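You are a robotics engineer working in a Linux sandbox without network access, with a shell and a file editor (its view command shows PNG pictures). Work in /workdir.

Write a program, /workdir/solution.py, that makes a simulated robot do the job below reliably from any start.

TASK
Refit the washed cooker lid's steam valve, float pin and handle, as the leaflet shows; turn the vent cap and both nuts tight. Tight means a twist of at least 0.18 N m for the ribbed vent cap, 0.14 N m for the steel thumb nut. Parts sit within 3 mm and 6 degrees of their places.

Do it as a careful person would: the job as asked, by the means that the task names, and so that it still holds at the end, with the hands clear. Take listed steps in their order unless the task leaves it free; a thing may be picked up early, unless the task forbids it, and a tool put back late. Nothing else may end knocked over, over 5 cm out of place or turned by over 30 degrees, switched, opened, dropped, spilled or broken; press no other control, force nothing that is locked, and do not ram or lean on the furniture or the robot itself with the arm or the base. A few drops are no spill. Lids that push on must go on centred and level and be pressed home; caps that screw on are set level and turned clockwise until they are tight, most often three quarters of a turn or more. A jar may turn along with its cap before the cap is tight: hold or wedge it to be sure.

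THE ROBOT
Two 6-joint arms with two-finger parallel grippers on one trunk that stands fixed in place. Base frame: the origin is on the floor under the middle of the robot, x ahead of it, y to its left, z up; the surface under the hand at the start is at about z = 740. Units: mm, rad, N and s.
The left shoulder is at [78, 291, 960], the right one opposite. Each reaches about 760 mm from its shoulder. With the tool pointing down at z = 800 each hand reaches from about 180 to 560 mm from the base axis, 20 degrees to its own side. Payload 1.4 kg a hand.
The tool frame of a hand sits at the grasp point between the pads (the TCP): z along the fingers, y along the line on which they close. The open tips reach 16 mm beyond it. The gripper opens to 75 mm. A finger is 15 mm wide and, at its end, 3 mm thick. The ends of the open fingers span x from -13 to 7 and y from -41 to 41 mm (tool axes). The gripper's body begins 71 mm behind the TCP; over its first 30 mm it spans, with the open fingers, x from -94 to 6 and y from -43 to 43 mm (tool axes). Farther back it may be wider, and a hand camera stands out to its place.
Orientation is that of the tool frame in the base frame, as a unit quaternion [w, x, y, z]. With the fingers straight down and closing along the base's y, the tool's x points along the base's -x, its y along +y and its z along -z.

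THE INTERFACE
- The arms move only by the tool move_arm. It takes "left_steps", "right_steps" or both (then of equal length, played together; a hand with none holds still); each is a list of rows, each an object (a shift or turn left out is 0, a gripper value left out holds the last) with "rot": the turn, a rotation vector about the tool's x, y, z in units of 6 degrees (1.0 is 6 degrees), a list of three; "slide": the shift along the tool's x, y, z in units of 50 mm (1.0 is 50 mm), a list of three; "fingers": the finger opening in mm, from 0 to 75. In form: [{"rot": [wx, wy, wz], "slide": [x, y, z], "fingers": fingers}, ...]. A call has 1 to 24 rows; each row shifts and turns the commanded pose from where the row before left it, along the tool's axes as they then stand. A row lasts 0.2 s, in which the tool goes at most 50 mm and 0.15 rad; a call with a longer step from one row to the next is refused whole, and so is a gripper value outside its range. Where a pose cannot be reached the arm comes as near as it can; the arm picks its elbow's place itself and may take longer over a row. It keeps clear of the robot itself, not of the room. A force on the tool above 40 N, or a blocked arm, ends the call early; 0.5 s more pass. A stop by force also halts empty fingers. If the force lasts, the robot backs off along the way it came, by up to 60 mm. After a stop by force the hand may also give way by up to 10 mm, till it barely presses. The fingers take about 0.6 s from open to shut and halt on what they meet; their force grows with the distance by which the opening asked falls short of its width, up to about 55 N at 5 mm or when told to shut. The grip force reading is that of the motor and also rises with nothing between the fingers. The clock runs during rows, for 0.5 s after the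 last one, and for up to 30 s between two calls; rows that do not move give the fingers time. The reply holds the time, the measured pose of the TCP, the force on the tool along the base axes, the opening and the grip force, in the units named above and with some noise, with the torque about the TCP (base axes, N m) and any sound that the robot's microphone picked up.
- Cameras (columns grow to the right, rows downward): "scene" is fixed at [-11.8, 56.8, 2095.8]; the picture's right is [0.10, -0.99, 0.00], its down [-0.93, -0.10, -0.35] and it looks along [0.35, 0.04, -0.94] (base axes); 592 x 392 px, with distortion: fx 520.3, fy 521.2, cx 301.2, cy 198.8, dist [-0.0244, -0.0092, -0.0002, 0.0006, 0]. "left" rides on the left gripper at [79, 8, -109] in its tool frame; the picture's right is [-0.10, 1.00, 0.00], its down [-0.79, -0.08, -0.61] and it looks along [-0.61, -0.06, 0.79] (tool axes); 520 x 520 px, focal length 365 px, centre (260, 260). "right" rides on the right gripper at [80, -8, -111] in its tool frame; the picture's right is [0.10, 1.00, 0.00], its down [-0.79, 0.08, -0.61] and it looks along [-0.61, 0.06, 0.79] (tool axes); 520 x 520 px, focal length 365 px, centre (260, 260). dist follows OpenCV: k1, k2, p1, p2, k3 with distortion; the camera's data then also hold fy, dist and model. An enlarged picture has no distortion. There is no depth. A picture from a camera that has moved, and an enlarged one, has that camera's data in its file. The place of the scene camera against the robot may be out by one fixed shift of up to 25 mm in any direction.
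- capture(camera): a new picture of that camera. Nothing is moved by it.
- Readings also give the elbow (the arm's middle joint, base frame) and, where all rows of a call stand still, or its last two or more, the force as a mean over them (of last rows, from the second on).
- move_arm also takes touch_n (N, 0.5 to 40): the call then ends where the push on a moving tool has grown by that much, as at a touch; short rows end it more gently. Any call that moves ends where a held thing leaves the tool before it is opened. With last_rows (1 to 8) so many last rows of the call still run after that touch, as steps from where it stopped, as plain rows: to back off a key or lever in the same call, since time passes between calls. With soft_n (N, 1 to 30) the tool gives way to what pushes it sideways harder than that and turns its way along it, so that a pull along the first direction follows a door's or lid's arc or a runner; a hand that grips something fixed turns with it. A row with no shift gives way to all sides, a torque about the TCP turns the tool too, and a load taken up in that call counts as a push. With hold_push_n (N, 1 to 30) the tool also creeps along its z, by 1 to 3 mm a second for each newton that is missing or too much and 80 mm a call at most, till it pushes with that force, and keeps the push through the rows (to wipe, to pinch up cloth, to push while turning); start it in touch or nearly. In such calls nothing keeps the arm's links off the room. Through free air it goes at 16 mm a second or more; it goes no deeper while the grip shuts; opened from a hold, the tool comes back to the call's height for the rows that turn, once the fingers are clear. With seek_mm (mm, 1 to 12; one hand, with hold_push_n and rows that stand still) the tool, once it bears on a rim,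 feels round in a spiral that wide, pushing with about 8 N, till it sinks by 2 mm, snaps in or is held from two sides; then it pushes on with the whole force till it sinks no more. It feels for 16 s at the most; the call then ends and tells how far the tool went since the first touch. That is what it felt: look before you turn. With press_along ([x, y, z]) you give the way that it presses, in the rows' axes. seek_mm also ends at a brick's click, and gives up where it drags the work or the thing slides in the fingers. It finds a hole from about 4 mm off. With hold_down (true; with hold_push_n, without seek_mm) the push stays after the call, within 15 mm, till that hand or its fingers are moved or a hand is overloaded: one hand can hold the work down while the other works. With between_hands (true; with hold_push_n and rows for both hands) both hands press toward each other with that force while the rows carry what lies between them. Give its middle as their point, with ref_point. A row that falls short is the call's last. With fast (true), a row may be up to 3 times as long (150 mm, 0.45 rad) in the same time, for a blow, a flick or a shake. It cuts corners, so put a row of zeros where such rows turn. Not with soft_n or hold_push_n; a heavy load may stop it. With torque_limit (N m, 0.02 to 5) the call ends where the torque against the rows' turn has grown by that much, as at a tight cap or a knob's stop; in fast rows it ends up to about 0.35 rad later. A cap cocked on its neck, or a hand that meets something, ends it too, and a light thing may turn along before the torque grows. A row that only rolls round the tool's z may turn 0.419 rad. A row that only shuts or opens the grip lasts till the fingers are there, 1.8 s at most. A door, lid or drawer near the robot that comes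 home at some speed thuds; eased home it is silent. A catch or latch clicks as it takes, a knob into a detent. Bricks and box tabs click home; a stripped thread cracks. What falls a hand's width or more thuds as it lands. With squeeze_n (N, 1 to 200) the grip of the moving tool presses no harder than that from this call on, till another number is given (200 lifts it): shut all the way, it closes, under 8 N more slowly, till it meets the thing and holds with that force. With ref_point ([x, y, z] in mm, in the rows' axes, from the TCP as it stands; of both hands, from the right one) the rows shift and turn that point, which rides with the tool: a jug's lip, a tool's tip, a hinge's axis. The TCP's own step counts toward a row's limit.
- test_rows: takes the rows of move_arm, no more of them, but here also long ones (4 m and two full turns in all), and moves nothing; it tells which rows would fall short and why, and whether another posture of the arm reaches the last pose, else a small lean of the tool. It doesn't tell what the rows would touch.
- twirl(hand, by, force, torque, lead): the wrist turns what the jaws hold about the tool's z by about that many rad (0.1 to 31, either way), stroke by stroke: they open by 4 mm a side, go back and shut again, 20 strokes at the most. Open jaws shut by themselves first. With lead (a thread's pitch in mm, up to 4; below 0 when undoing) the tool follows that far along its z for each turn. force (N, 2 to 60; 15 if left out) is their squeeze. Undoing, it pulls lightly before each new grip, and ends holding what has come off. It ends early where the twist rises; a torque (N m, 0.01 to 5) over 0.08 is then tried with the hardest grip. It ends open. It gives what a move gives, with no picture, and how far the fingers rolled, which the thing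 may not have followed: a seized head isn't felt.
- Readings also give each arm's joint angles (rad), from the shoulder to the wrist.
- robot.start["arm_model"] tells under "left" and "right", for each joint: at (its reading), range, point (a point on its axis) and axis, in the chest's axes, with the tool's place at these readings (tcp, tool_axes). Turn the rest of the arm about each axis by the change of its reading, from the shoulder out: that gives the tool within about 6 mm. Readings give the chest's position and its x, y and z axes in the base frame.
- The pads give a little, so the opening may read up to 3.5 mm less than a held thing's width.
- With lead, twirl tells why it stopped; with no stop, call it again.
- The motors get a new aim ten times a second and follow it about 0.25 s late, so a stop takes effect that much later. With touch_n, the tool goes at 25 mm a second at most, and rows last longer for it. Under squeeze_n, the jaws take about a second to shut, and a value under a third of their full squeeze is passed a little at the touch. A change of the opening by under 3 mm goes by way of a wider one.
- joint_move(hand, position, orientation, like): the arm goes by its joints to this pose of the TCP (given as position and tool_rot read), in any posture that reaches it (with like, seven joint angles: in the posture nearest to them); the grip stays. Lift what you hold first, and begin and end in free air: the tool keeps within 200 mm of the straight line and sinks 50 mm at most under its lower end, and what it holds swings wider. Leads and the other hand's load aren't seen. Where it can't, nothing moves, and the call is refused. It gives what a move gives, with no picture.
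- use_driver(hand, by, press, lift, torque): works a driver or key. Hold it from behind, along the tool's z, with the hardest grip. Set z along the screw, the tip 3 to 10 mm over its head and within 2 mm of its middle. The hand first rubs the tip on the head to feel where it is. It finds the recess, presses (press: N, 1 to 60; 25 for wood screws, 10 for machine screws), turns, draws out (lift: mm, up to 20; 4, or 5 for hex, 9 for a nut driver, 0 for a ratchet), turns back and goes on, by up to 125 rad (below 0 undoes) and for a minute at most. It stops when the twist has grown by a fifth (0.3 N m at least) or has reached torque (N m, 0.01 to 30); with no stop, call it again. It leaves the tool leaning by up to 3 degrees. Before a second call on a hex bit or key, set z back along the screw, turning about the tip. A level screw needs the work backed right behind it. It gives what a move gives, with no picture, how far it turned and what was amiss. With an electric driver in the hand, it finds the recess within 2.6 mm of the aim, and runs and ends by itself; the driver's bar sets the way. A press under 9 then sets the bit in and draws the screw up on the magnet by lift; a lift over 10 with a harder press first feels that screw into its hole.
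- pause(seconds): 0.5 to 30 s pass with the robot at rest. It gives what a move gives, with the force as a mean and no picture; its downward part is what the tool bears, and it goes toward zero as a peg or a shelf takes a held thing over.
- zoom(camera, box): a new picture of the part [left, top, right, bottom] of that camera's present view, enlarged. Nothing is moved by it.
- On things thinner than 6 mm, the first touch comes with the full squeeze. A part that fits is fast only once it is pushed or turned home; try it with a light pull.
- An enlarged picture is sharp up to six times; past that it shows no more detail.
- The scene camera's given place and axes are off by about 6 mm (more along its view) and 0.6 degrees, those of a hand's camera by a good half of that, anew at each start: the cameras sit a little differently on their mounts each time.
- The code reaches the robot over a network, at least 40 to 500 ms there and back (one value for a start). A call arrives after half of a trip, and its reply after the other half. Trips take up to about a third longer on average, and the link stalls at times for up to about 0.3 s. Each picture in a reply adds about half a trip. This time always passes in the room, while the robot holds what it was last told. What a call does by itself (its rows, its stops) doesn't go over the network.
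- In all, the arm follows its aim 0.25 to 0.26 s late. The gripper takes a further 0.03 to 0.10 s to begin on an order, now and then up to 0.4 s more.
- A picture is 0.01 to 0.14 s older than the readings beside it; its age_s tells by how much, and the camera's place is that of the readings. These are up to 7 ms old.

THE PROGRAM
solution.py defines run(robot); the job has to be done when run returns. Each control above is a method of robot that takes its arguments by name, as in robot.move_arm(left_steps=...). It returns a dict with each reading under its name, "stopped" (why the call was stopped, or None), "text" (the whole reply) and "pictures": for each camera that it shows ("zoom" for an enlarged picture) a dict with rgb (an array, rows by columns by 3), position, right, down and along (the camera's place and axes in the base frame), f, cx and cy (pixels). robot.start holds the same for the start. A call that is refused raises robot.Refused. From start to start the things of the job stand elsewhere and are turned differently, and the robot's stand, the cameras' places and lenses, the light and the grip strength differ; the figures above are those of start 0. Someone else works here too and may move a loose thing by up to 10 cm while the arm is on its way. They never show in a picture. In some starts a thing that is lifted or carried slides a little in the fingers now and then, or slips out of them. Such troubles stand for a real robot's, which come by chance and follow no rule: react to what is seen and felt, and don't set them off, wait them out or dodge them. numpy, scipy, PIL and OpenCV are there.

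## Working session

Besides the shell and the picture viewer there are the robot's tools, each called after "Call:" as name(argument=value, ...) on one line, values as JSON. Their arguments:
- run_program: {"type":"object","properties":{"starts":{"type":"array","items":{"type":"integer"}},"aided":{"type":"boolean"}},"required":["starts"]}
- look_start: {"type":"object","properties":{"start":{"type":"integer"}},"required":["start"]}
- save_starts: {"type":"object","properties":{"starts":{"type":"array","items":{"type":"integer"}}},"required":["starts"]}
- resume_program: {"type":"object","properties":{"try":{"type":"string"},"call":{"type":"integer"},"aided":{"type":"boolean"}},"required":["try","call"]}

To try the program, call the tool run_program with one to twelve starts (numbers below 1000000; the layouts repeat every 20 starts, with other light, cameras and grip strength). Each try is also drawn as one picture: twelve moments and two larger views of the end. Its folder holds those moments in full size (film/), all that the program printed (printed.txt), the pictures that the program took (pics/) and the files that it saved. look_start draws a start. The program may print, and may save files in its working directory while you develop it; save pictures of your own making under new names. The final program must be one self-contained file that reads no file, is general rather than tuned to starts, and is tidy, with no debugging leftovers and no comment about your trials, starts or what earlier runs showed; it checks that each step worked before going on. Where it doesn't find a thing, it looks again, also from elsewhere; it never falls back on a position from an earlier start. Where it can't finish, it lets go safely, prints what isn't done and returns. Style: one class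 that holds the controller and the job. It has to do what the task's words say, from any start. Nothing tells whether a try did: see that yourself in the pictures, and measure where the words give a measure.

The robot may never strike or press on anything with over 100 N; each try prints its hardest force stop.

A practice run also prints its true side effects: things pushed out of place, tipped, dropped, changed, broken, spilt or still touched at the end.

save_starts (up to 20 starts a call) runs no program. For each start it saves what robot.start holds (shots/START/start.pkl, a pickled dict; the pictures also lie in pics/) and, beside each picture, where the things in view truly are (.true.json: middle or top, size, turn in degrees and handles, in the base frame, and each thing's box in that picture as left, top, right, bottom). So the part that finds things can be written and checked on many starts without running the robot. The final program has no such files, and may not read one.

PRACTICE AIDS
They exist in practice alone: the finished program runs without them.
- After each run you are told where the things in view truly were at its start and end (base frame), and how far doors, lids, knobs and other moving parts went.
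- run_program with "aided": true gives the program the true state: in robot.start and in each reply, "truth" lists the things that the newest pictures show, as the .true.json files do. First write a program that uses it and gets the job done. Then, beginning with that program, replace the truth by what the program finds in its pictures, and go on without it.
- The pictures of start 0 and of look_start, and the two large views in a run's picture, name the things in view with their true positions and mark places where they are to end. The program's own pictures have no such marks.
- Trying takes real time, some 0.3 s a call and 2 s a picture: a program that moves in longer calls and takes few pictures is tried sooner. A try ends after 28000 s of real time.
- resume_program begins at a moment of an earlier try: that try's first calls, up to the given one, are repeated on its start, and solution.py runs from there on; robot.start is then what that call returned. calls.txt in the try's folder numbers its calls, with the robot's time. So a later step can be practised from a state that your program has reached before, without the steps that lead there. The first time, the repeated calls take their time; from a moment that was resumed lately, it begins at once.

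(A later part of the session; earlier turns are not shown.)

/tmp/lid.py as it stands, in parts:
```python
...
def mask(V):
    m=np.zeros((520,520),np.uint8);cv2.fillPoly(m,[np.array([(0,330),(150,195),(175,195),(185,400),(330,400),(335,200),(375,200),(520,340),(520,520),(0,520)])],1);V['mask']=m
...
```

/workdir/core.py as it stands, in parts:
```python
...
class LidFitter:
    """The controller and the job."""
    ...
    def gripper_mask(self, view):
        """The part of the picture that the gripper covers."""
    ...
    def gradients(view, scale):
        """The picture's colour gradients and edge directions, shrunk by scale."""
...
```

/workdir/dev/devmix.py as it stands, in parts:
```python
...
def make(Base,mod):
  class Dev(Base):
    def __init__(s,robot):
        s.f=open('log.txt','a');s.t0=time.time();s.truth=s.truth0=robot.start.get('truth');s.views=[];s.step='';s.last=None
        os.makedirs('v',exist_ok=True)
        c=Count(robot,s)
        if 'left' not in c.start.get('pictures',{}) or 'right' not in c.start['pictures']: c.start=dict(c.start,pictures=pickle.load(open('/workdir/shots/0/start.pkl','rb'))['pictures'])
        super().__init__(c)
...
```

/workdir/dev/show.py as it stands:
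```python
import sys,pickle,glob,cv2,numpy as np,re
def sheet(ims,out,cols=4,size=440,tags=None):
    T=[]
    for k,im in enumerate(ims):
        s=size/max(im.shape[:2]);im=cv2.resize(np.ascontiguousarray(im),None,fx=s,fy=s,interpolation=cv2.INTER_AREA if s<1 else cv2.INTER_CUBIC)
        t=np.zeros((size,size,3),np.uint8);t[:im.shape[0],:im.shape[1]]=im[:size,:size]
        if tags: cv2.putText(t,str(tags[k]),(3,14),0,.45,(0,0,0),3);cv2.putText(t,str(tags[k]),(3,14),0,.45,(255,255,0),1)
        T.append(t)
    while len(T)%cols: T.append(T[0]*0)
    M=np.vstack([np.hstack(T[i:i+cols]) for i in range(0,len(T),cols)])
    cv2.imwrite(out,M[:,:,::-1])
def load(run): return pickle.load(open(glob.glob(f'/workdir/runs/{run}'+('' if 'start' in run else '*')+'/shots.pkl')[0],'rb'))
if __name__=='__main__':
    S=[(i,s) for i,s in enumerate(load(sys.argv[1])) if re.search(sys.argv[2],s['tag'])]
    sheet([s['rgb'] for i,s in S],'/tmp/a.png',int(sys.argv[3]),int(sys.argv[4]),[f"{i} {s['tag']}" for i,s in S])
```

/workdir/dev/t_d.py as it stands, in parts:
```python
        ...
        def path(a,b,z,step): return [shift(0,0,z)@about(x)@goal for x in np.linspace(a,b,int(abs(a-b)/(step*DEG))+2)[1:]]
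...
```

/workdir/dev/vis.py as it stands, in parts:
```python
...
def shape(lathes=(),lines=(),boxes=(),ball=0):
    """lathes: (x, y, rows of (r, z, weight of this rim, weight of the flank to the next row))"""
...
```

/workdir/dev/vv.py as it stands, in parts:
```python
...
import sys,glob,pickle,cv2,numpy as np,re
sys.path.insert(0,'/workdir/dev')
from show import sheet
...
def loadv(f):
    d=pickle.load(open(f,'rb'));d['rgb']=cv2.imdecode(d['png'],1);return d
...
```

View /tmp/a.png

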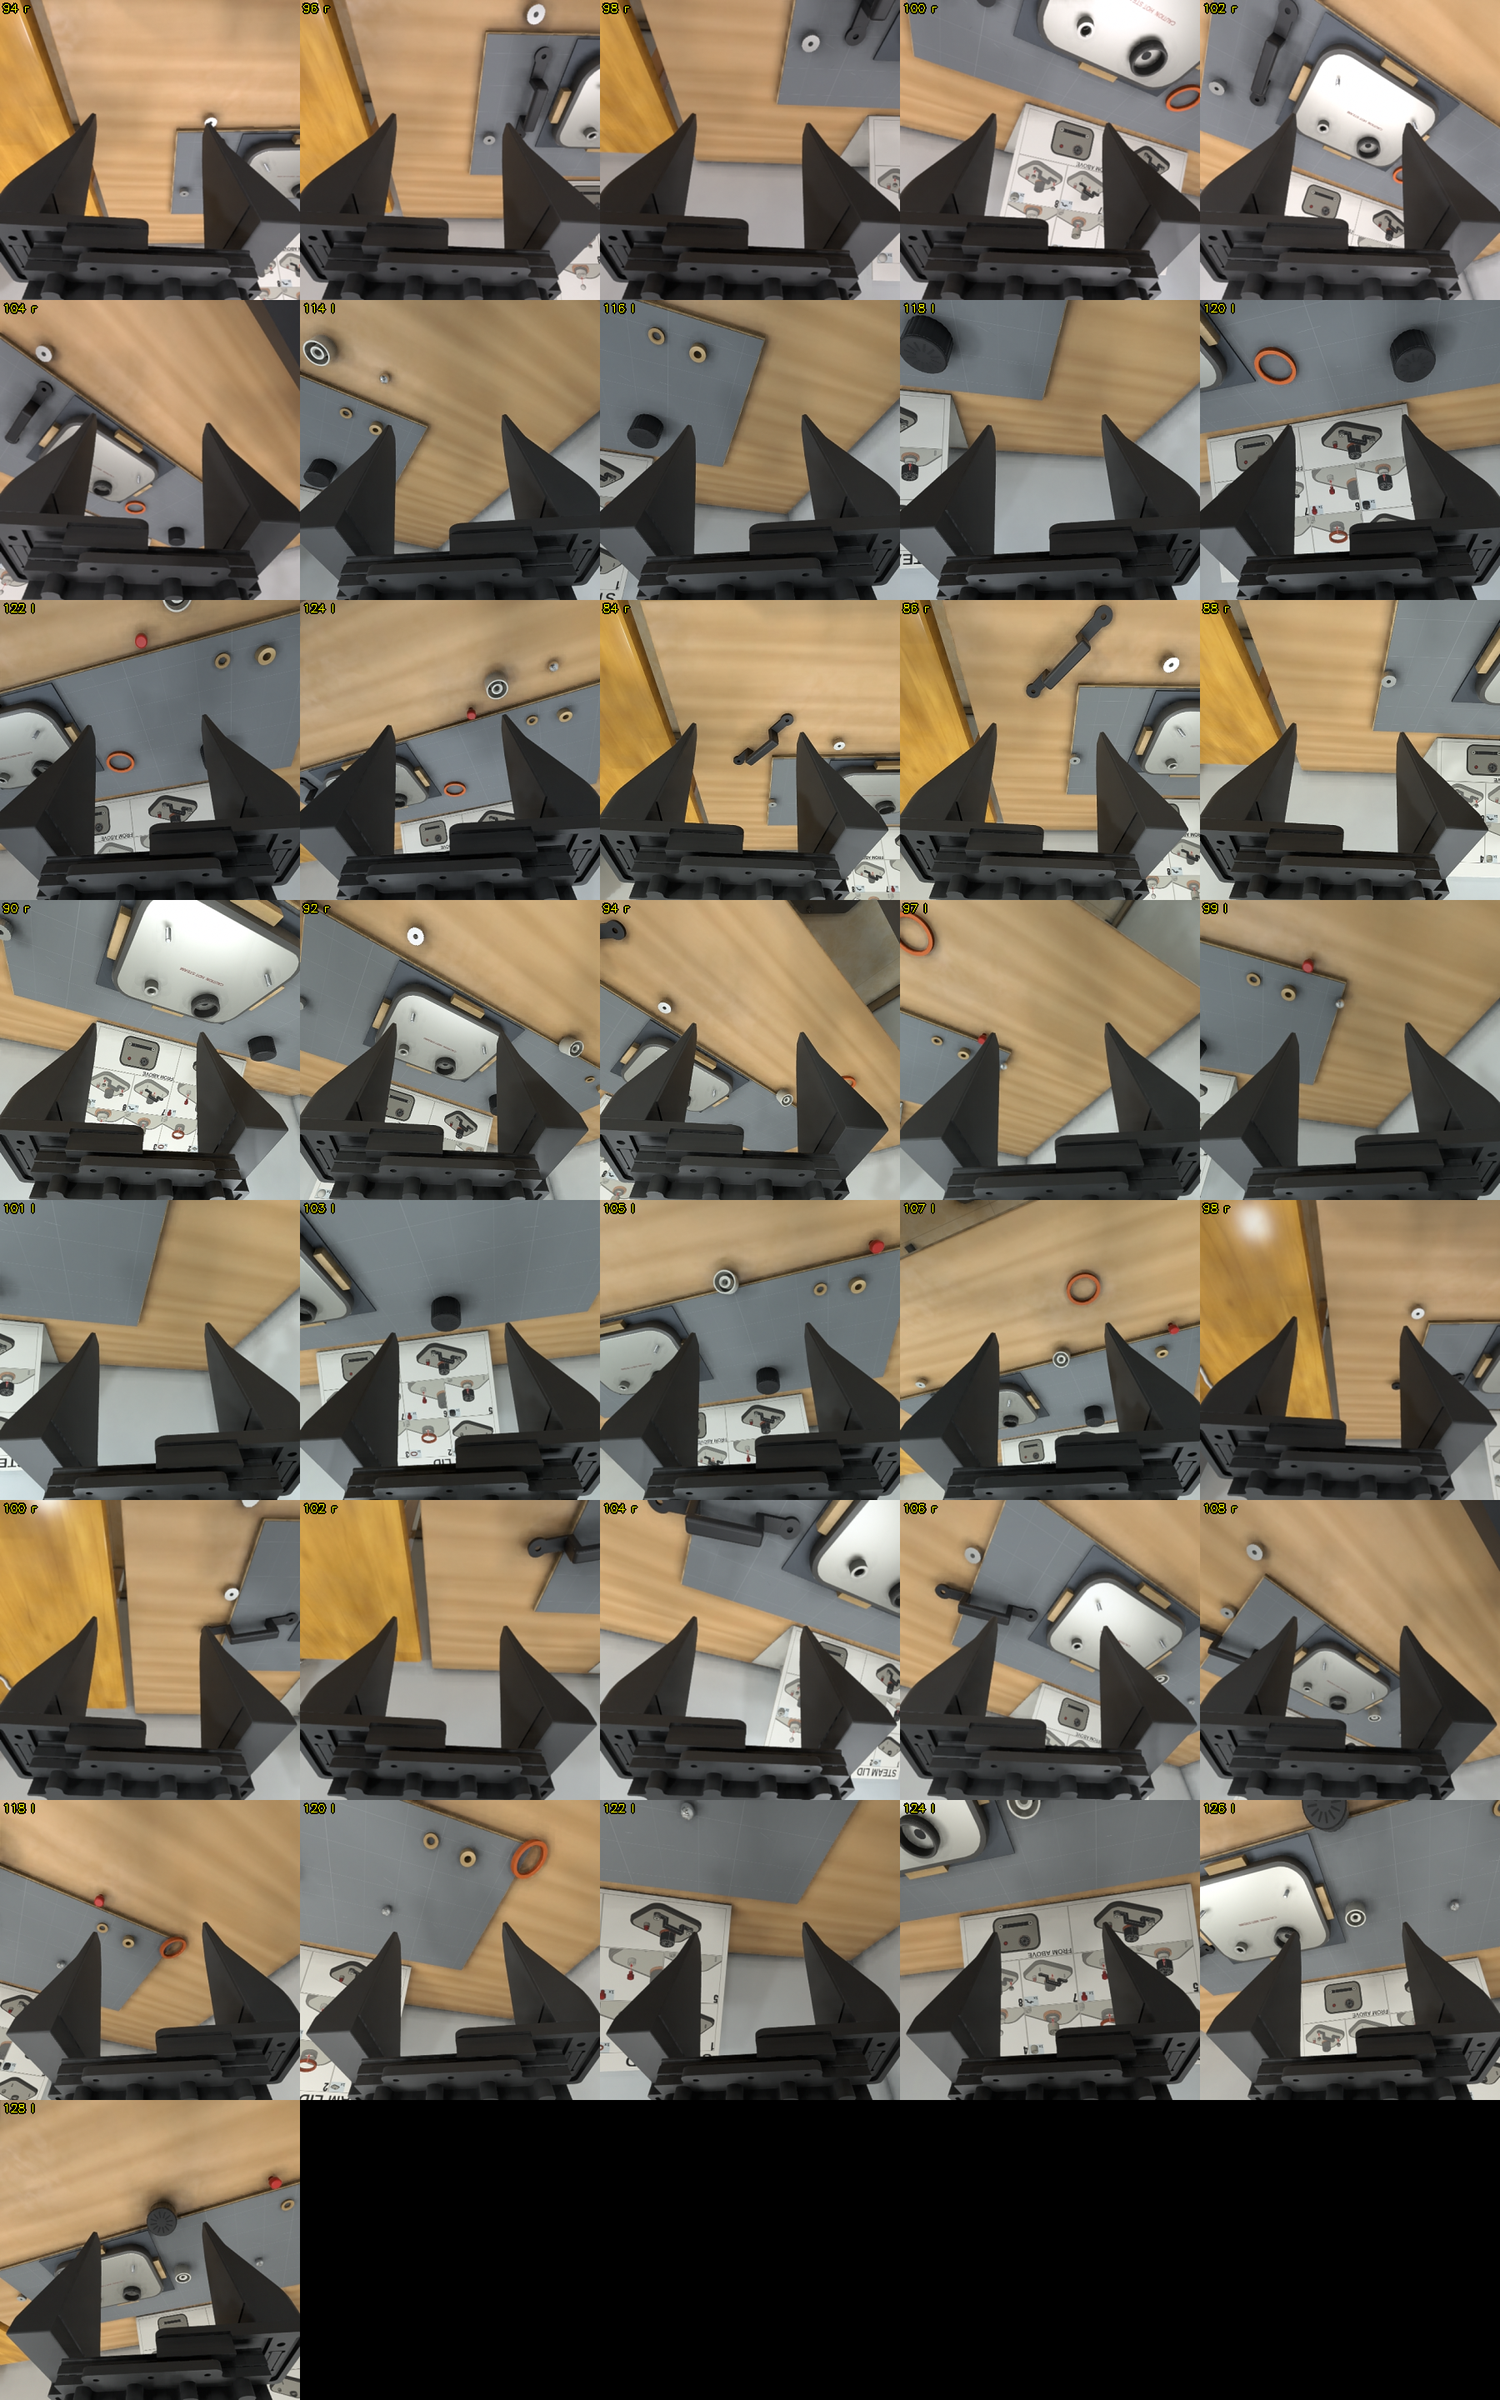

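```bash
cd /workdir; for r in 029_start1 030_start21; do echo == $r; grep -E "TURN|PROBE|^\[[0-9]+ [0-9]+s\] at" runs/$r/log.txt | cut -c1-330; done; grep -m3 "CALL" runs/030_start21/log.txt | cut -c1-600
```

```text
== 029_start1
[243 33s] TURN 0 None 495.1 lag [-0.56 -0.09 -0.22 -0.41 -0.77 -1.31] F [ 4.3 -2.2  1.8] M [-0.05 -0.04  0.01] 49.4 [([556.0, 1.0, 806.0], -104.0, 0)]
[250 65s] TURN 1 None 506.8 lag [-0.26  0.37 -0.4  -0.81 -0.07 -5.71] F [ 3.6 -2.3  1.7] M [0.24 0.44 0.02] 49.5 [([556.0, 1.0, 805.0], -164.0, 0)]
[257 87s] TURN 2 stopped in row 4 (left hand): the torque grew by the amount asked; the commanded pose is now the measured one 515.5 lag [0. 0. 0. 0. 0. 0.] F [-2.4  1.1 -0.1] M [ 0.02 -0.33 -0.03] 49.5 [([556.0, 1.0, 806.0], -172.0, 0)]
[257 87s] at 22.7479343810064
[265 105s] PROBE 0 523.1 lag [-0.88  0.19 -2.05  0.56 -2.45  2.12] F [-1.3 -1.8  0. ] M [ 0.19 -0.31  0.35] 49.7 [([556.0, 1.0, 805.0], -173.0, 0)] [([515.0, -33.0, 776.0], -91.0, 0), ([827.0, 110.0, 873.0], -89.0, 0)] []
[267 111s] PROBE 1 524.6 lag [-0.9   0.23 -2.82  0.88 -2.53  2.16] F [-0.5 -2.6 -0.7] M [ 0.28 -0.27  0.53] 49.7 [([556.0, 1.0, 805.0], -175.0, 0)] [([515.0, -33.0, 776.0], -91.0, 0), ([827.0, 110.0, 873.0], -89.0, 0)] []
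[269 117s] PROBE 2 526.2 lag [-1.13  0.2  -3.76  1.02 -2.11  2.22] F [-0.5 -2.5  0.4] M [ 0.2  -0.37  0.62] 49.7 [([556.0, 1.0, 805.0], -177.0, 0)] [([515.0, -33.0, 776.0], -91.0, 0), ([827.0, 110.0, 873.0], -89.0, 0)] []
[271 124s] PROBE 3 527.8 lag [-1.15  0.14 -4.64  1.26 -2.11  2.21] F [ 0.2 -2.7  0.3] M [ 0.18 -0.28  0.79] 49.7 [([556.0, 1.0, 805.0], -179.0, 0)] [([515.0, -33.0, 776.0], -91.0, 0), ([827.0, 110.0, 873.0], -89.0, 0)] []
[273 130s] PROBE 4 529.3 lag [-1.13  0.23 -5.5   1.34 -2.17  2.02] F [ 1.  -4.   1.5] M [ 0.28 -0.18  0.94] 49.7 [([556.0, 1.0, 805.0], 179.0, 0)] [([515.0, -33.0, 776.0], -91.0, 0), ([827.0, 110.0, 873.0], -89.0, 0)] []
[275 136s] PROBE 5 530.9 lag [-1.08  0.39 -6.37  0.75 -2.24  1.52] F [-7.6 -0.2  0.5] M [ 0.43 -0.5   1.23] 49.7 [([556.0, 1.0, 805.0], 177.0, 0)] [([515.0, -33.0, 776.0], -91.0, 0), ([827.0, 110.0, 873.0], -89.0, 0)] []
[277 143s] PROBE 6 532.5 lag [-1.12  0.44 -7.48  0.54 -2.02  1.13] F [-4.1 -1.9 -1. ] M [ 0.45 -0.49  1.44] 49.7 [([556.0, 1.0, 805.0], 175.0, 0)] [([515.0, -33.0, 776.0], -91.0, 0), ([827.0, 110.0, 873.0], -89.0, 0)] []
[279 148s] PROBE 7 534.0 lag [-1.03  0.37 -8.28  0.42 -2.01  1.36] F [-3.4 -2.3  0.8] M [ 0.44 -0.56  1.6 ] 49.8 [([556.0, 1.0, 805.0], 173.0, 0)] [([515.0, -33.0, 776.0], -91.0, 0), ([827.0, 110.0, 873.0], -89.0, 0)] []
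[281 155s] PROBE 8 535.6 lag [-1.07  0.44 -9.39  0.2  -1.78  0.47] F [-3.5 -2.6  0.1] M [ 0.51 -0.45  1.79] 49.8 [([556.0, 1.0, 805.0], 171.0, 0)] [([515.0, -33.0, 776.0], -91.0, 0), ([827.0, 110.0, 873.0], -89.0, 0)] []
[283 161s] PROBE 9 537.2 lag [-1.02  0.21 -9.91 -0.23 -1.57  0.21] F [-5.4 -3.2  0.1] M [ 0.57 -0.6   1.93] 49.9 [([556.0, 1.0, 805.0], 169.0, 0)] [([515.0, -33.0, 776.0], -91.0, 0), ([827.0, 110.0, 873.0], -89.0, 0)] []
[285 167s] PROBE 10 538.7 lag [-0.54 -0.41 -9.31 -1.26 -0.71  0.1 ] F [-2.5 -3.3  0.5] M [ 0.53 -0.09  1.71] 50.4 [([556.0, 1.0, 805.0], 169.0, 0)] [([515.0, -33.0, 776.0], -91.0, 0), ([827.0, 110.0, 873.0], -89.0, 0)] []
[287 173s] PROBE 11 540.3 lag [-0.12 -0.33 -7.35 -2.98  1.03  0.41] F [-0.1 -3.1 -0.7] M [0.26 0.02 1.33] 50.6 [([556.0, 1.0, 805.0], 168.0, 0)] [([515.0, -33.0, 776.0], -91.0, 0), ([827.0, 110.0, 873.0], -89.0, 0)] []
[289 178s] PROBE 12 541.9 lag [ 0.31  0.55 -4.42 -4.71  3.38 -0.25] F [ 6.3 -4.9 -0.7] M [0.07 0.07 0.76] 50.6 [([556.0, 1.0, 805.0], 168.0, 0)] [([515.0, -33.0, 776.0], -91.0, 0), ([827.0, 110.0, 873.0], -89.0, 0)] []
[291 184s] PROBE 13 543.5 lag [ 0.71  0.47 -4.39 -5.83  5.22  0.31] F [-0.9 -1.6  0.7] M [0.02 0.03 0.85] 49.8 [([556.0, 1.0, 805.0], 168.0, 0)] [([515.0, -33.0, 776.0], -91.0, 0), ([827.0, 110.0, 873.0], -89.0, 0)] []
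== 030_start21
[178 13s] TURN 0 None 307.0 lag [ 0.26 -0.05 -0.37  0.1   1.58  0.38] F [7.7 7.  1. ] M [-0.11  0.04  0.07] 20.2 [([475.0, 39.0, 798.0], -67.0, 0)]
[185 41s] TURN 1 None 324.4 lag [-0.04 -0.08 -0.79  1.12  0.73 -3.42] F [ 0.5  0.5 -0.3] M [-0.21  0.15  0.07] 19.9 [([475.0, 39.0, 797.0], 145.0, 0)]
[192 72s] TURN 2 None 341.6 lag [ 0.06 -0.   -0.56  0.13  0.65 -3.12] F [0.8 0.8 1.2] M [-0.08  0.14  0.07] 19.9 [([476.0, 40.0, 797.0], -3.0, 0)]
[199 109s] TURN 3 None 358.8 lag [ 0.49  0.23 -0.47  0.03  1.55 -3.02] F [-7.1 -7.6  0.2] M [-0.07 -0.02  0.05] 20.2 [([475.0, 39.0, 796.0], -150.0, 0)]
[206 142s] TURN 4 None 375.7 lag [ 0.27  0.06 -0.86  0.64  0.66 -2.52] F [-4.  -4.5 -0.2] M [-0.19  0.06  0.08] 20.5 [([476.0, 40.0, 796.0], 61.0, 0)]
[213 171s] TURN 5 None 392.1 lag [ 0.44 -0.01 -0.61  0.64  1.16 -0.12] F [-3.7 -4.2 -0.4] M [-0.14  0.12  0.03] 20.7 [([475.0, 40.0, 796.0], -88.0, 0)]
[220 202s] TURN 6 None 409.2 lag [ 0.23  0.18 -1.14  0.04  1.46 -4.22] F [ 0.  -0.2 -0.4] M [-0.26  0.24  0.01] 20.6 [([475.0, 40.0, 795.0], 122.0, 0)]
[227 242s] TURN 7 None 426.2 lag [ 0.26 -0.19 -0.62  1.26  1.38 -2.32] F [-5.5 -5.2  1.3] M [0.02 0.01 0.07] 20.2 [([475.0, 39.0, 795.0], -29.0, 0)]
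[234 280s] TURN 8 None 442.8 lag [ 0.18  0.2  -0.78 -0.24  1.38 -3.02] F [-2.6 -3.1  0.7] M [-0.19  0.07  0.03] 20.1 [([476.0, 39.0, 794.0], -179.0, 0)]
[241 321s] TURN 9 None 459.2 lag [ 0.24  0.19 -0.51 -1.43  2.79 -3.72] F [-7.7 -8.3  0.3] M [-0.07 -0.03  0.06] 20.0 [([476.0, 39.0, 794.0], 34.0, 0)]
[248 361s] TURN 10 None 476.1 lag [ 0.31  0.05 -0.49 -0.43  1.69 -2.12] F [-2.6 -3.  -0.3] M [-0.08  0.02  0.03] 20.3 [([476.0, 39.0, 794.0], -115.0, 0)]
[255 404s] TURN 11 None 494.9 lag [ 0.45  0.37 -0.6  -0.13  1.49 -3.62] F [-5.1 -5.4 -0.1] M [-0.18  0.16  0.03] 20.7 [([476.0, 39.0, 793.0], 96.0, 0)]
[262 453s] TURN 12 None 512.4 lag [ 0.32  0.27 -0.76 -0.92  1.21 -4.82] F [5.6 4.1 1.6] M [-0.33  0.35  0.05] 20.6 [([476.0, 40.0, 793.0], -54.0, 0)]
[269 500s] TURN 13 None 529.6 lag [ 0.05  0.11 -0.94  0.08  1.11 -1.52] F [ 0.5  0.8 -0.1] M [-0.29  0.33  0.05] 20.9 [([476.0, 40.0, 792.0], 156.0, 0)]
[277 563s] TURN 14 None 554.0 lag [ 0.11 -0.16 -1.84  0.29  0.24  0.48] F [-1.1 -3.1 -0.4] M [-0.15  0.28  0.22] 20.3 [([476.0, 40.0, 792.0], 6.0, 0)]
[283 583s] TURN 15 stopped in row 3 (right hand): the torque grew by the amount asked; the commanded pose is now the measured one 564.5 lag [0. 0. 0. 0. 0. 0.] F [-8.  -4.9  0.2] M [ 0.15 -0.24 -0.11] 19.9 [([475.0, 39.0, 792.0], 5.0, 0)]
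[283 583s] at 53.63021863303329
[290 602s] PROBE 0 573.9 lag [ 0.18 -0.16 -1.65  0.24  0.57  3.19] F [ 3.7  1.9 -0.1] M [-0.01  0.28  0.15] 20.9 [([476.0, 39.0, 792.0], 3.0, 0)] [([515.0, -33.0, 776.0], -91.0, 0), ([827.0, 110.0, 873.0], -89.0, 0)] []
[292 609s] PROBE 1 576.1 lag [-0.01  0.15 -2.44  0.03 -0.67  3.15] F [-2.7 -2.3 -0.4] M [-0.01  0.01  0.33] 20.9 [([476.0, 40.0, 792.0], 1.0, 0)] [([515.0, -33.0, 776.0], -91.0, 0), ([827.0, 110.0, 873.0], -89.0, 0)] []
[294 616s] PROBE 2 578.2 lag [-0.15  0.27 -2.38 -0.85  0.    2.51] F [ 1.9  0.1 -0.2] M [-0.01  0.05  0.35] 20.9 [([476.0, 40.0, 792.0], -1.0, 0)] [([515.0, -33.0, 776.0], -91.0, 0), ([827.0, 110.0, 873.0], -89.0, 0)] []
[296 623s] PROBE 3 580.5 lag [-0.01  0.28 -2.77 -0.95 -0.07  2.27] F [1.7 0.8 0.2] M [-0.04 -0.05  0.34] 20.9 [([476.0, 40.0, 792.0], -4.0, 0)] [([515.0, -33.0, 776.0], -91.0, 0), ([827.0, 110.0, 873.0], -89.0, 0)] []
[298 629s] PROBE 4 582.6 lag [ 0.03  0.15 -3.14 -1.06  0.23  2.3 ] F [2.  1.3 0.4] M [-0.05 -0.1   0.41] 20.9 [([476.0, 40.0, 792.0], -6.0, 0)] [([515.0, -33.0, 776.0], -91.0, 0), ([827.0, 110.0, 873.0], -89.0, 0)] []
[300 636s] PROBE 5 584.7 lag [-0.12  0.35 -3.27 -0.93  0.19  2.17] F [2.6 1.1 1.1] M [-0.08  0.    0.46] 20.9 [([476.0, 40.0, 792.0], -9.0, 0)] [([515.0, -33.0, 776.0], -91.0, 0), ([827.0, 110.0, 873.0], -89.0, 0)] []
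[302 643s] PROBE 6 586.8 lag [ 0.01  0.26 -3.14 -0.68  0.04  2.23] F [ 2.7  1.2 -0.5] M [ 0.   -0.06  0.44] 20.9 [([476.0, 40.0, 792.0], -10.0, 0)] [([515.0, -33.0, 776.0], -91.0, 0), ([827.0, 110.0, 873.0], -89.0, 0)] []
[304 650s] PROBE 7 589.0 lag [-0.05  0.25 -2.85 -1.01  0.2   2.09] F [-0.1 -1.7 -0.7] M [-0.04 -0.05  0.4 ] 20.8 [([476.0, 40.0, 792.0], -10.0, 0)] [([515.0, -33.0, 776.0], -91.0, 0), ([827.0, 110.0, 873.0], -89.0, 0)] []
[306 656s] PROBE 8 591.2 lag [ 0.01  0.3  -2.68 -1.13  0.45  2.15] F [ 1.3 -0.6 -0.3] M [ 0.03 -0.02  0.35] 20.5 [([476.0, 40.0, 792.0], -11.0, 0)] [([515.0, -33.0, 776.0], -91.0, 0), ([827.0, 110.0, 873.0], -89.0, 0)] []
[308 664s] PROBE 9 593.4 lag [-0.06  0.24 -2.2  -1.34 -0.03  2.26] F [ 1.8 -0.1 -0.5] M [0.07 0.04 0.29] 20.0 [([476.0, 40.0, 792.0], -11.0, 0)] [([515.0, -33.0, 776.0], -91.0, 0), ([827.0, 110.0, 873.0], -89.0, 0)] []
[310 670s] PROBE 10 595.6 lag [-0.2   0.23 -2.11 -1.74  0.2   1.89] F [ 0.1 -0.9 -0.2] M [-0.03 -0.07  0.29] 20.2 [([476.0, 40.0, 792.0], -11.0, 0)] [([515.0, -33.0, 776.0], -91.0, 0), ([827.0, 110.0, 873.0], -89.0, 0)] []
[312 678s] PROBE 11 597.7 lag [ 0.04  0.25 -2.34 -1.61  0.25  1.51] F [ 1.3 -0.7  0.8] M [ 0.09 -0.08  0.25] 19.8 [([476.0, 40.0, 792.0], -11.0, 0)] [([515.0, -33.0, 776.0], -91.0, 0), ([827.0, 110.0, 873.0], -89.0, 0)] []
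[314 685s] PROBE 12 599.9 lag [ 0.1   0.04 -3.22 -1.56  0.49  1.31] F [-0.3 -1.1  0. ] M [-0.11  0.02  0.38] 19.8 [([476.0, 40.0, 792.0], -12.0, 0)] [([515.0, -33.0, 776.0], -91.0, 0), ([827.0, 110.0, 873.0], -89.0, 0)] []
[316 694s] PROBE 13 602.0 lag [ 0.19  0.14 -3.37 -1.48  0.46  1.05] F [-1.9 -1.9  0.3] M [0.   0.01 0.55] 19.8 [([476.0, 40.0, 792.0], -14.0, 0)] [([515.0, -33.0, 776.0], -91.0, 0), ([827.0, 110.0, 873.0], -89.0, 0)] []
[282 580s]   CALL move_arm stopped: stopped in row 3 (right hand): the torque grew by the amount asked; the commanded pose is now the measured one | ["right joints allow a turn about the tool's z of: [0.175, -0.698]", 'stopped in row 3 (right hand): the torque grew by the amount asked; the commanded pose is now the measured one']
```

```bash
cd /workdir; cat > /tmp/cand.py <<'E'
import sys,glob,pickle;sys.path.insert(0,'/workdir/dev');sys.path.insert(0,'/workdir')
from core import *
from vv import loadv
from show import sheet
s=LidFitter(Record(start=pickle.load(open(f'/workdir/shots/0/start.pkl','rb'))))
ims=[];tags=[]
for run in ('009_start1','009_start9'):
  for f in sorted(glob.glob(f'/workdir/runs/{run}/v/*.pkl')):
    d=loadv(f)
    if d['step']!='survey' or d['id'] not in (96,102,114,122,120,106,108,118,126,128,100): continue
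    v=Record(**d);v.maps={};v.mask=s.gripper_mask(v)
    E=0
    for scale,sig in ((1,5),(2,6)):
        D=s.gradients(v,scale).directions
        free=cv2.resize((~cv2.dilate(v.mask.astype(np.uint8),np.ones((9,9),np.uint8)).astype(bool)).astype(np.float32),D.shape[:2])
        D=D*free[...,None]
        e=cv2.GaussianBlur(norm(D,axis=2),(0,0),sig)-norm(cv2.GaussianBlur(D,(0,0),sig),axis=2)
        E=E+cv2.resize(e,(520,520))/2
    pk=np.argwhere((E==cv2.dilate(E,np.ones((21,21),np.uint8)))&(E>0.09))
    im=v.rgb.copy()
    for y,x in pk: cv2.circle(im,(int(x),int(y)),3,(0,255,0),-1);cv2.putText(im,f'{E[y,x]*100:.0f}',(int(x)+6,int(y)),0,.5,(0,0,255),2)
    ims.append(im[:380]);tags.append(str(d['id']))
while len(ims)%3: ims.append(ims[0]*0)
cv2.imwrite('/tmp/a.png',np.vstack([np.hstack(ims[i:i+3]) for i in range(0,len(ims),3)])[...,::-1])
E
python3 /tmp/cand.py
```

```text
(no output)
```

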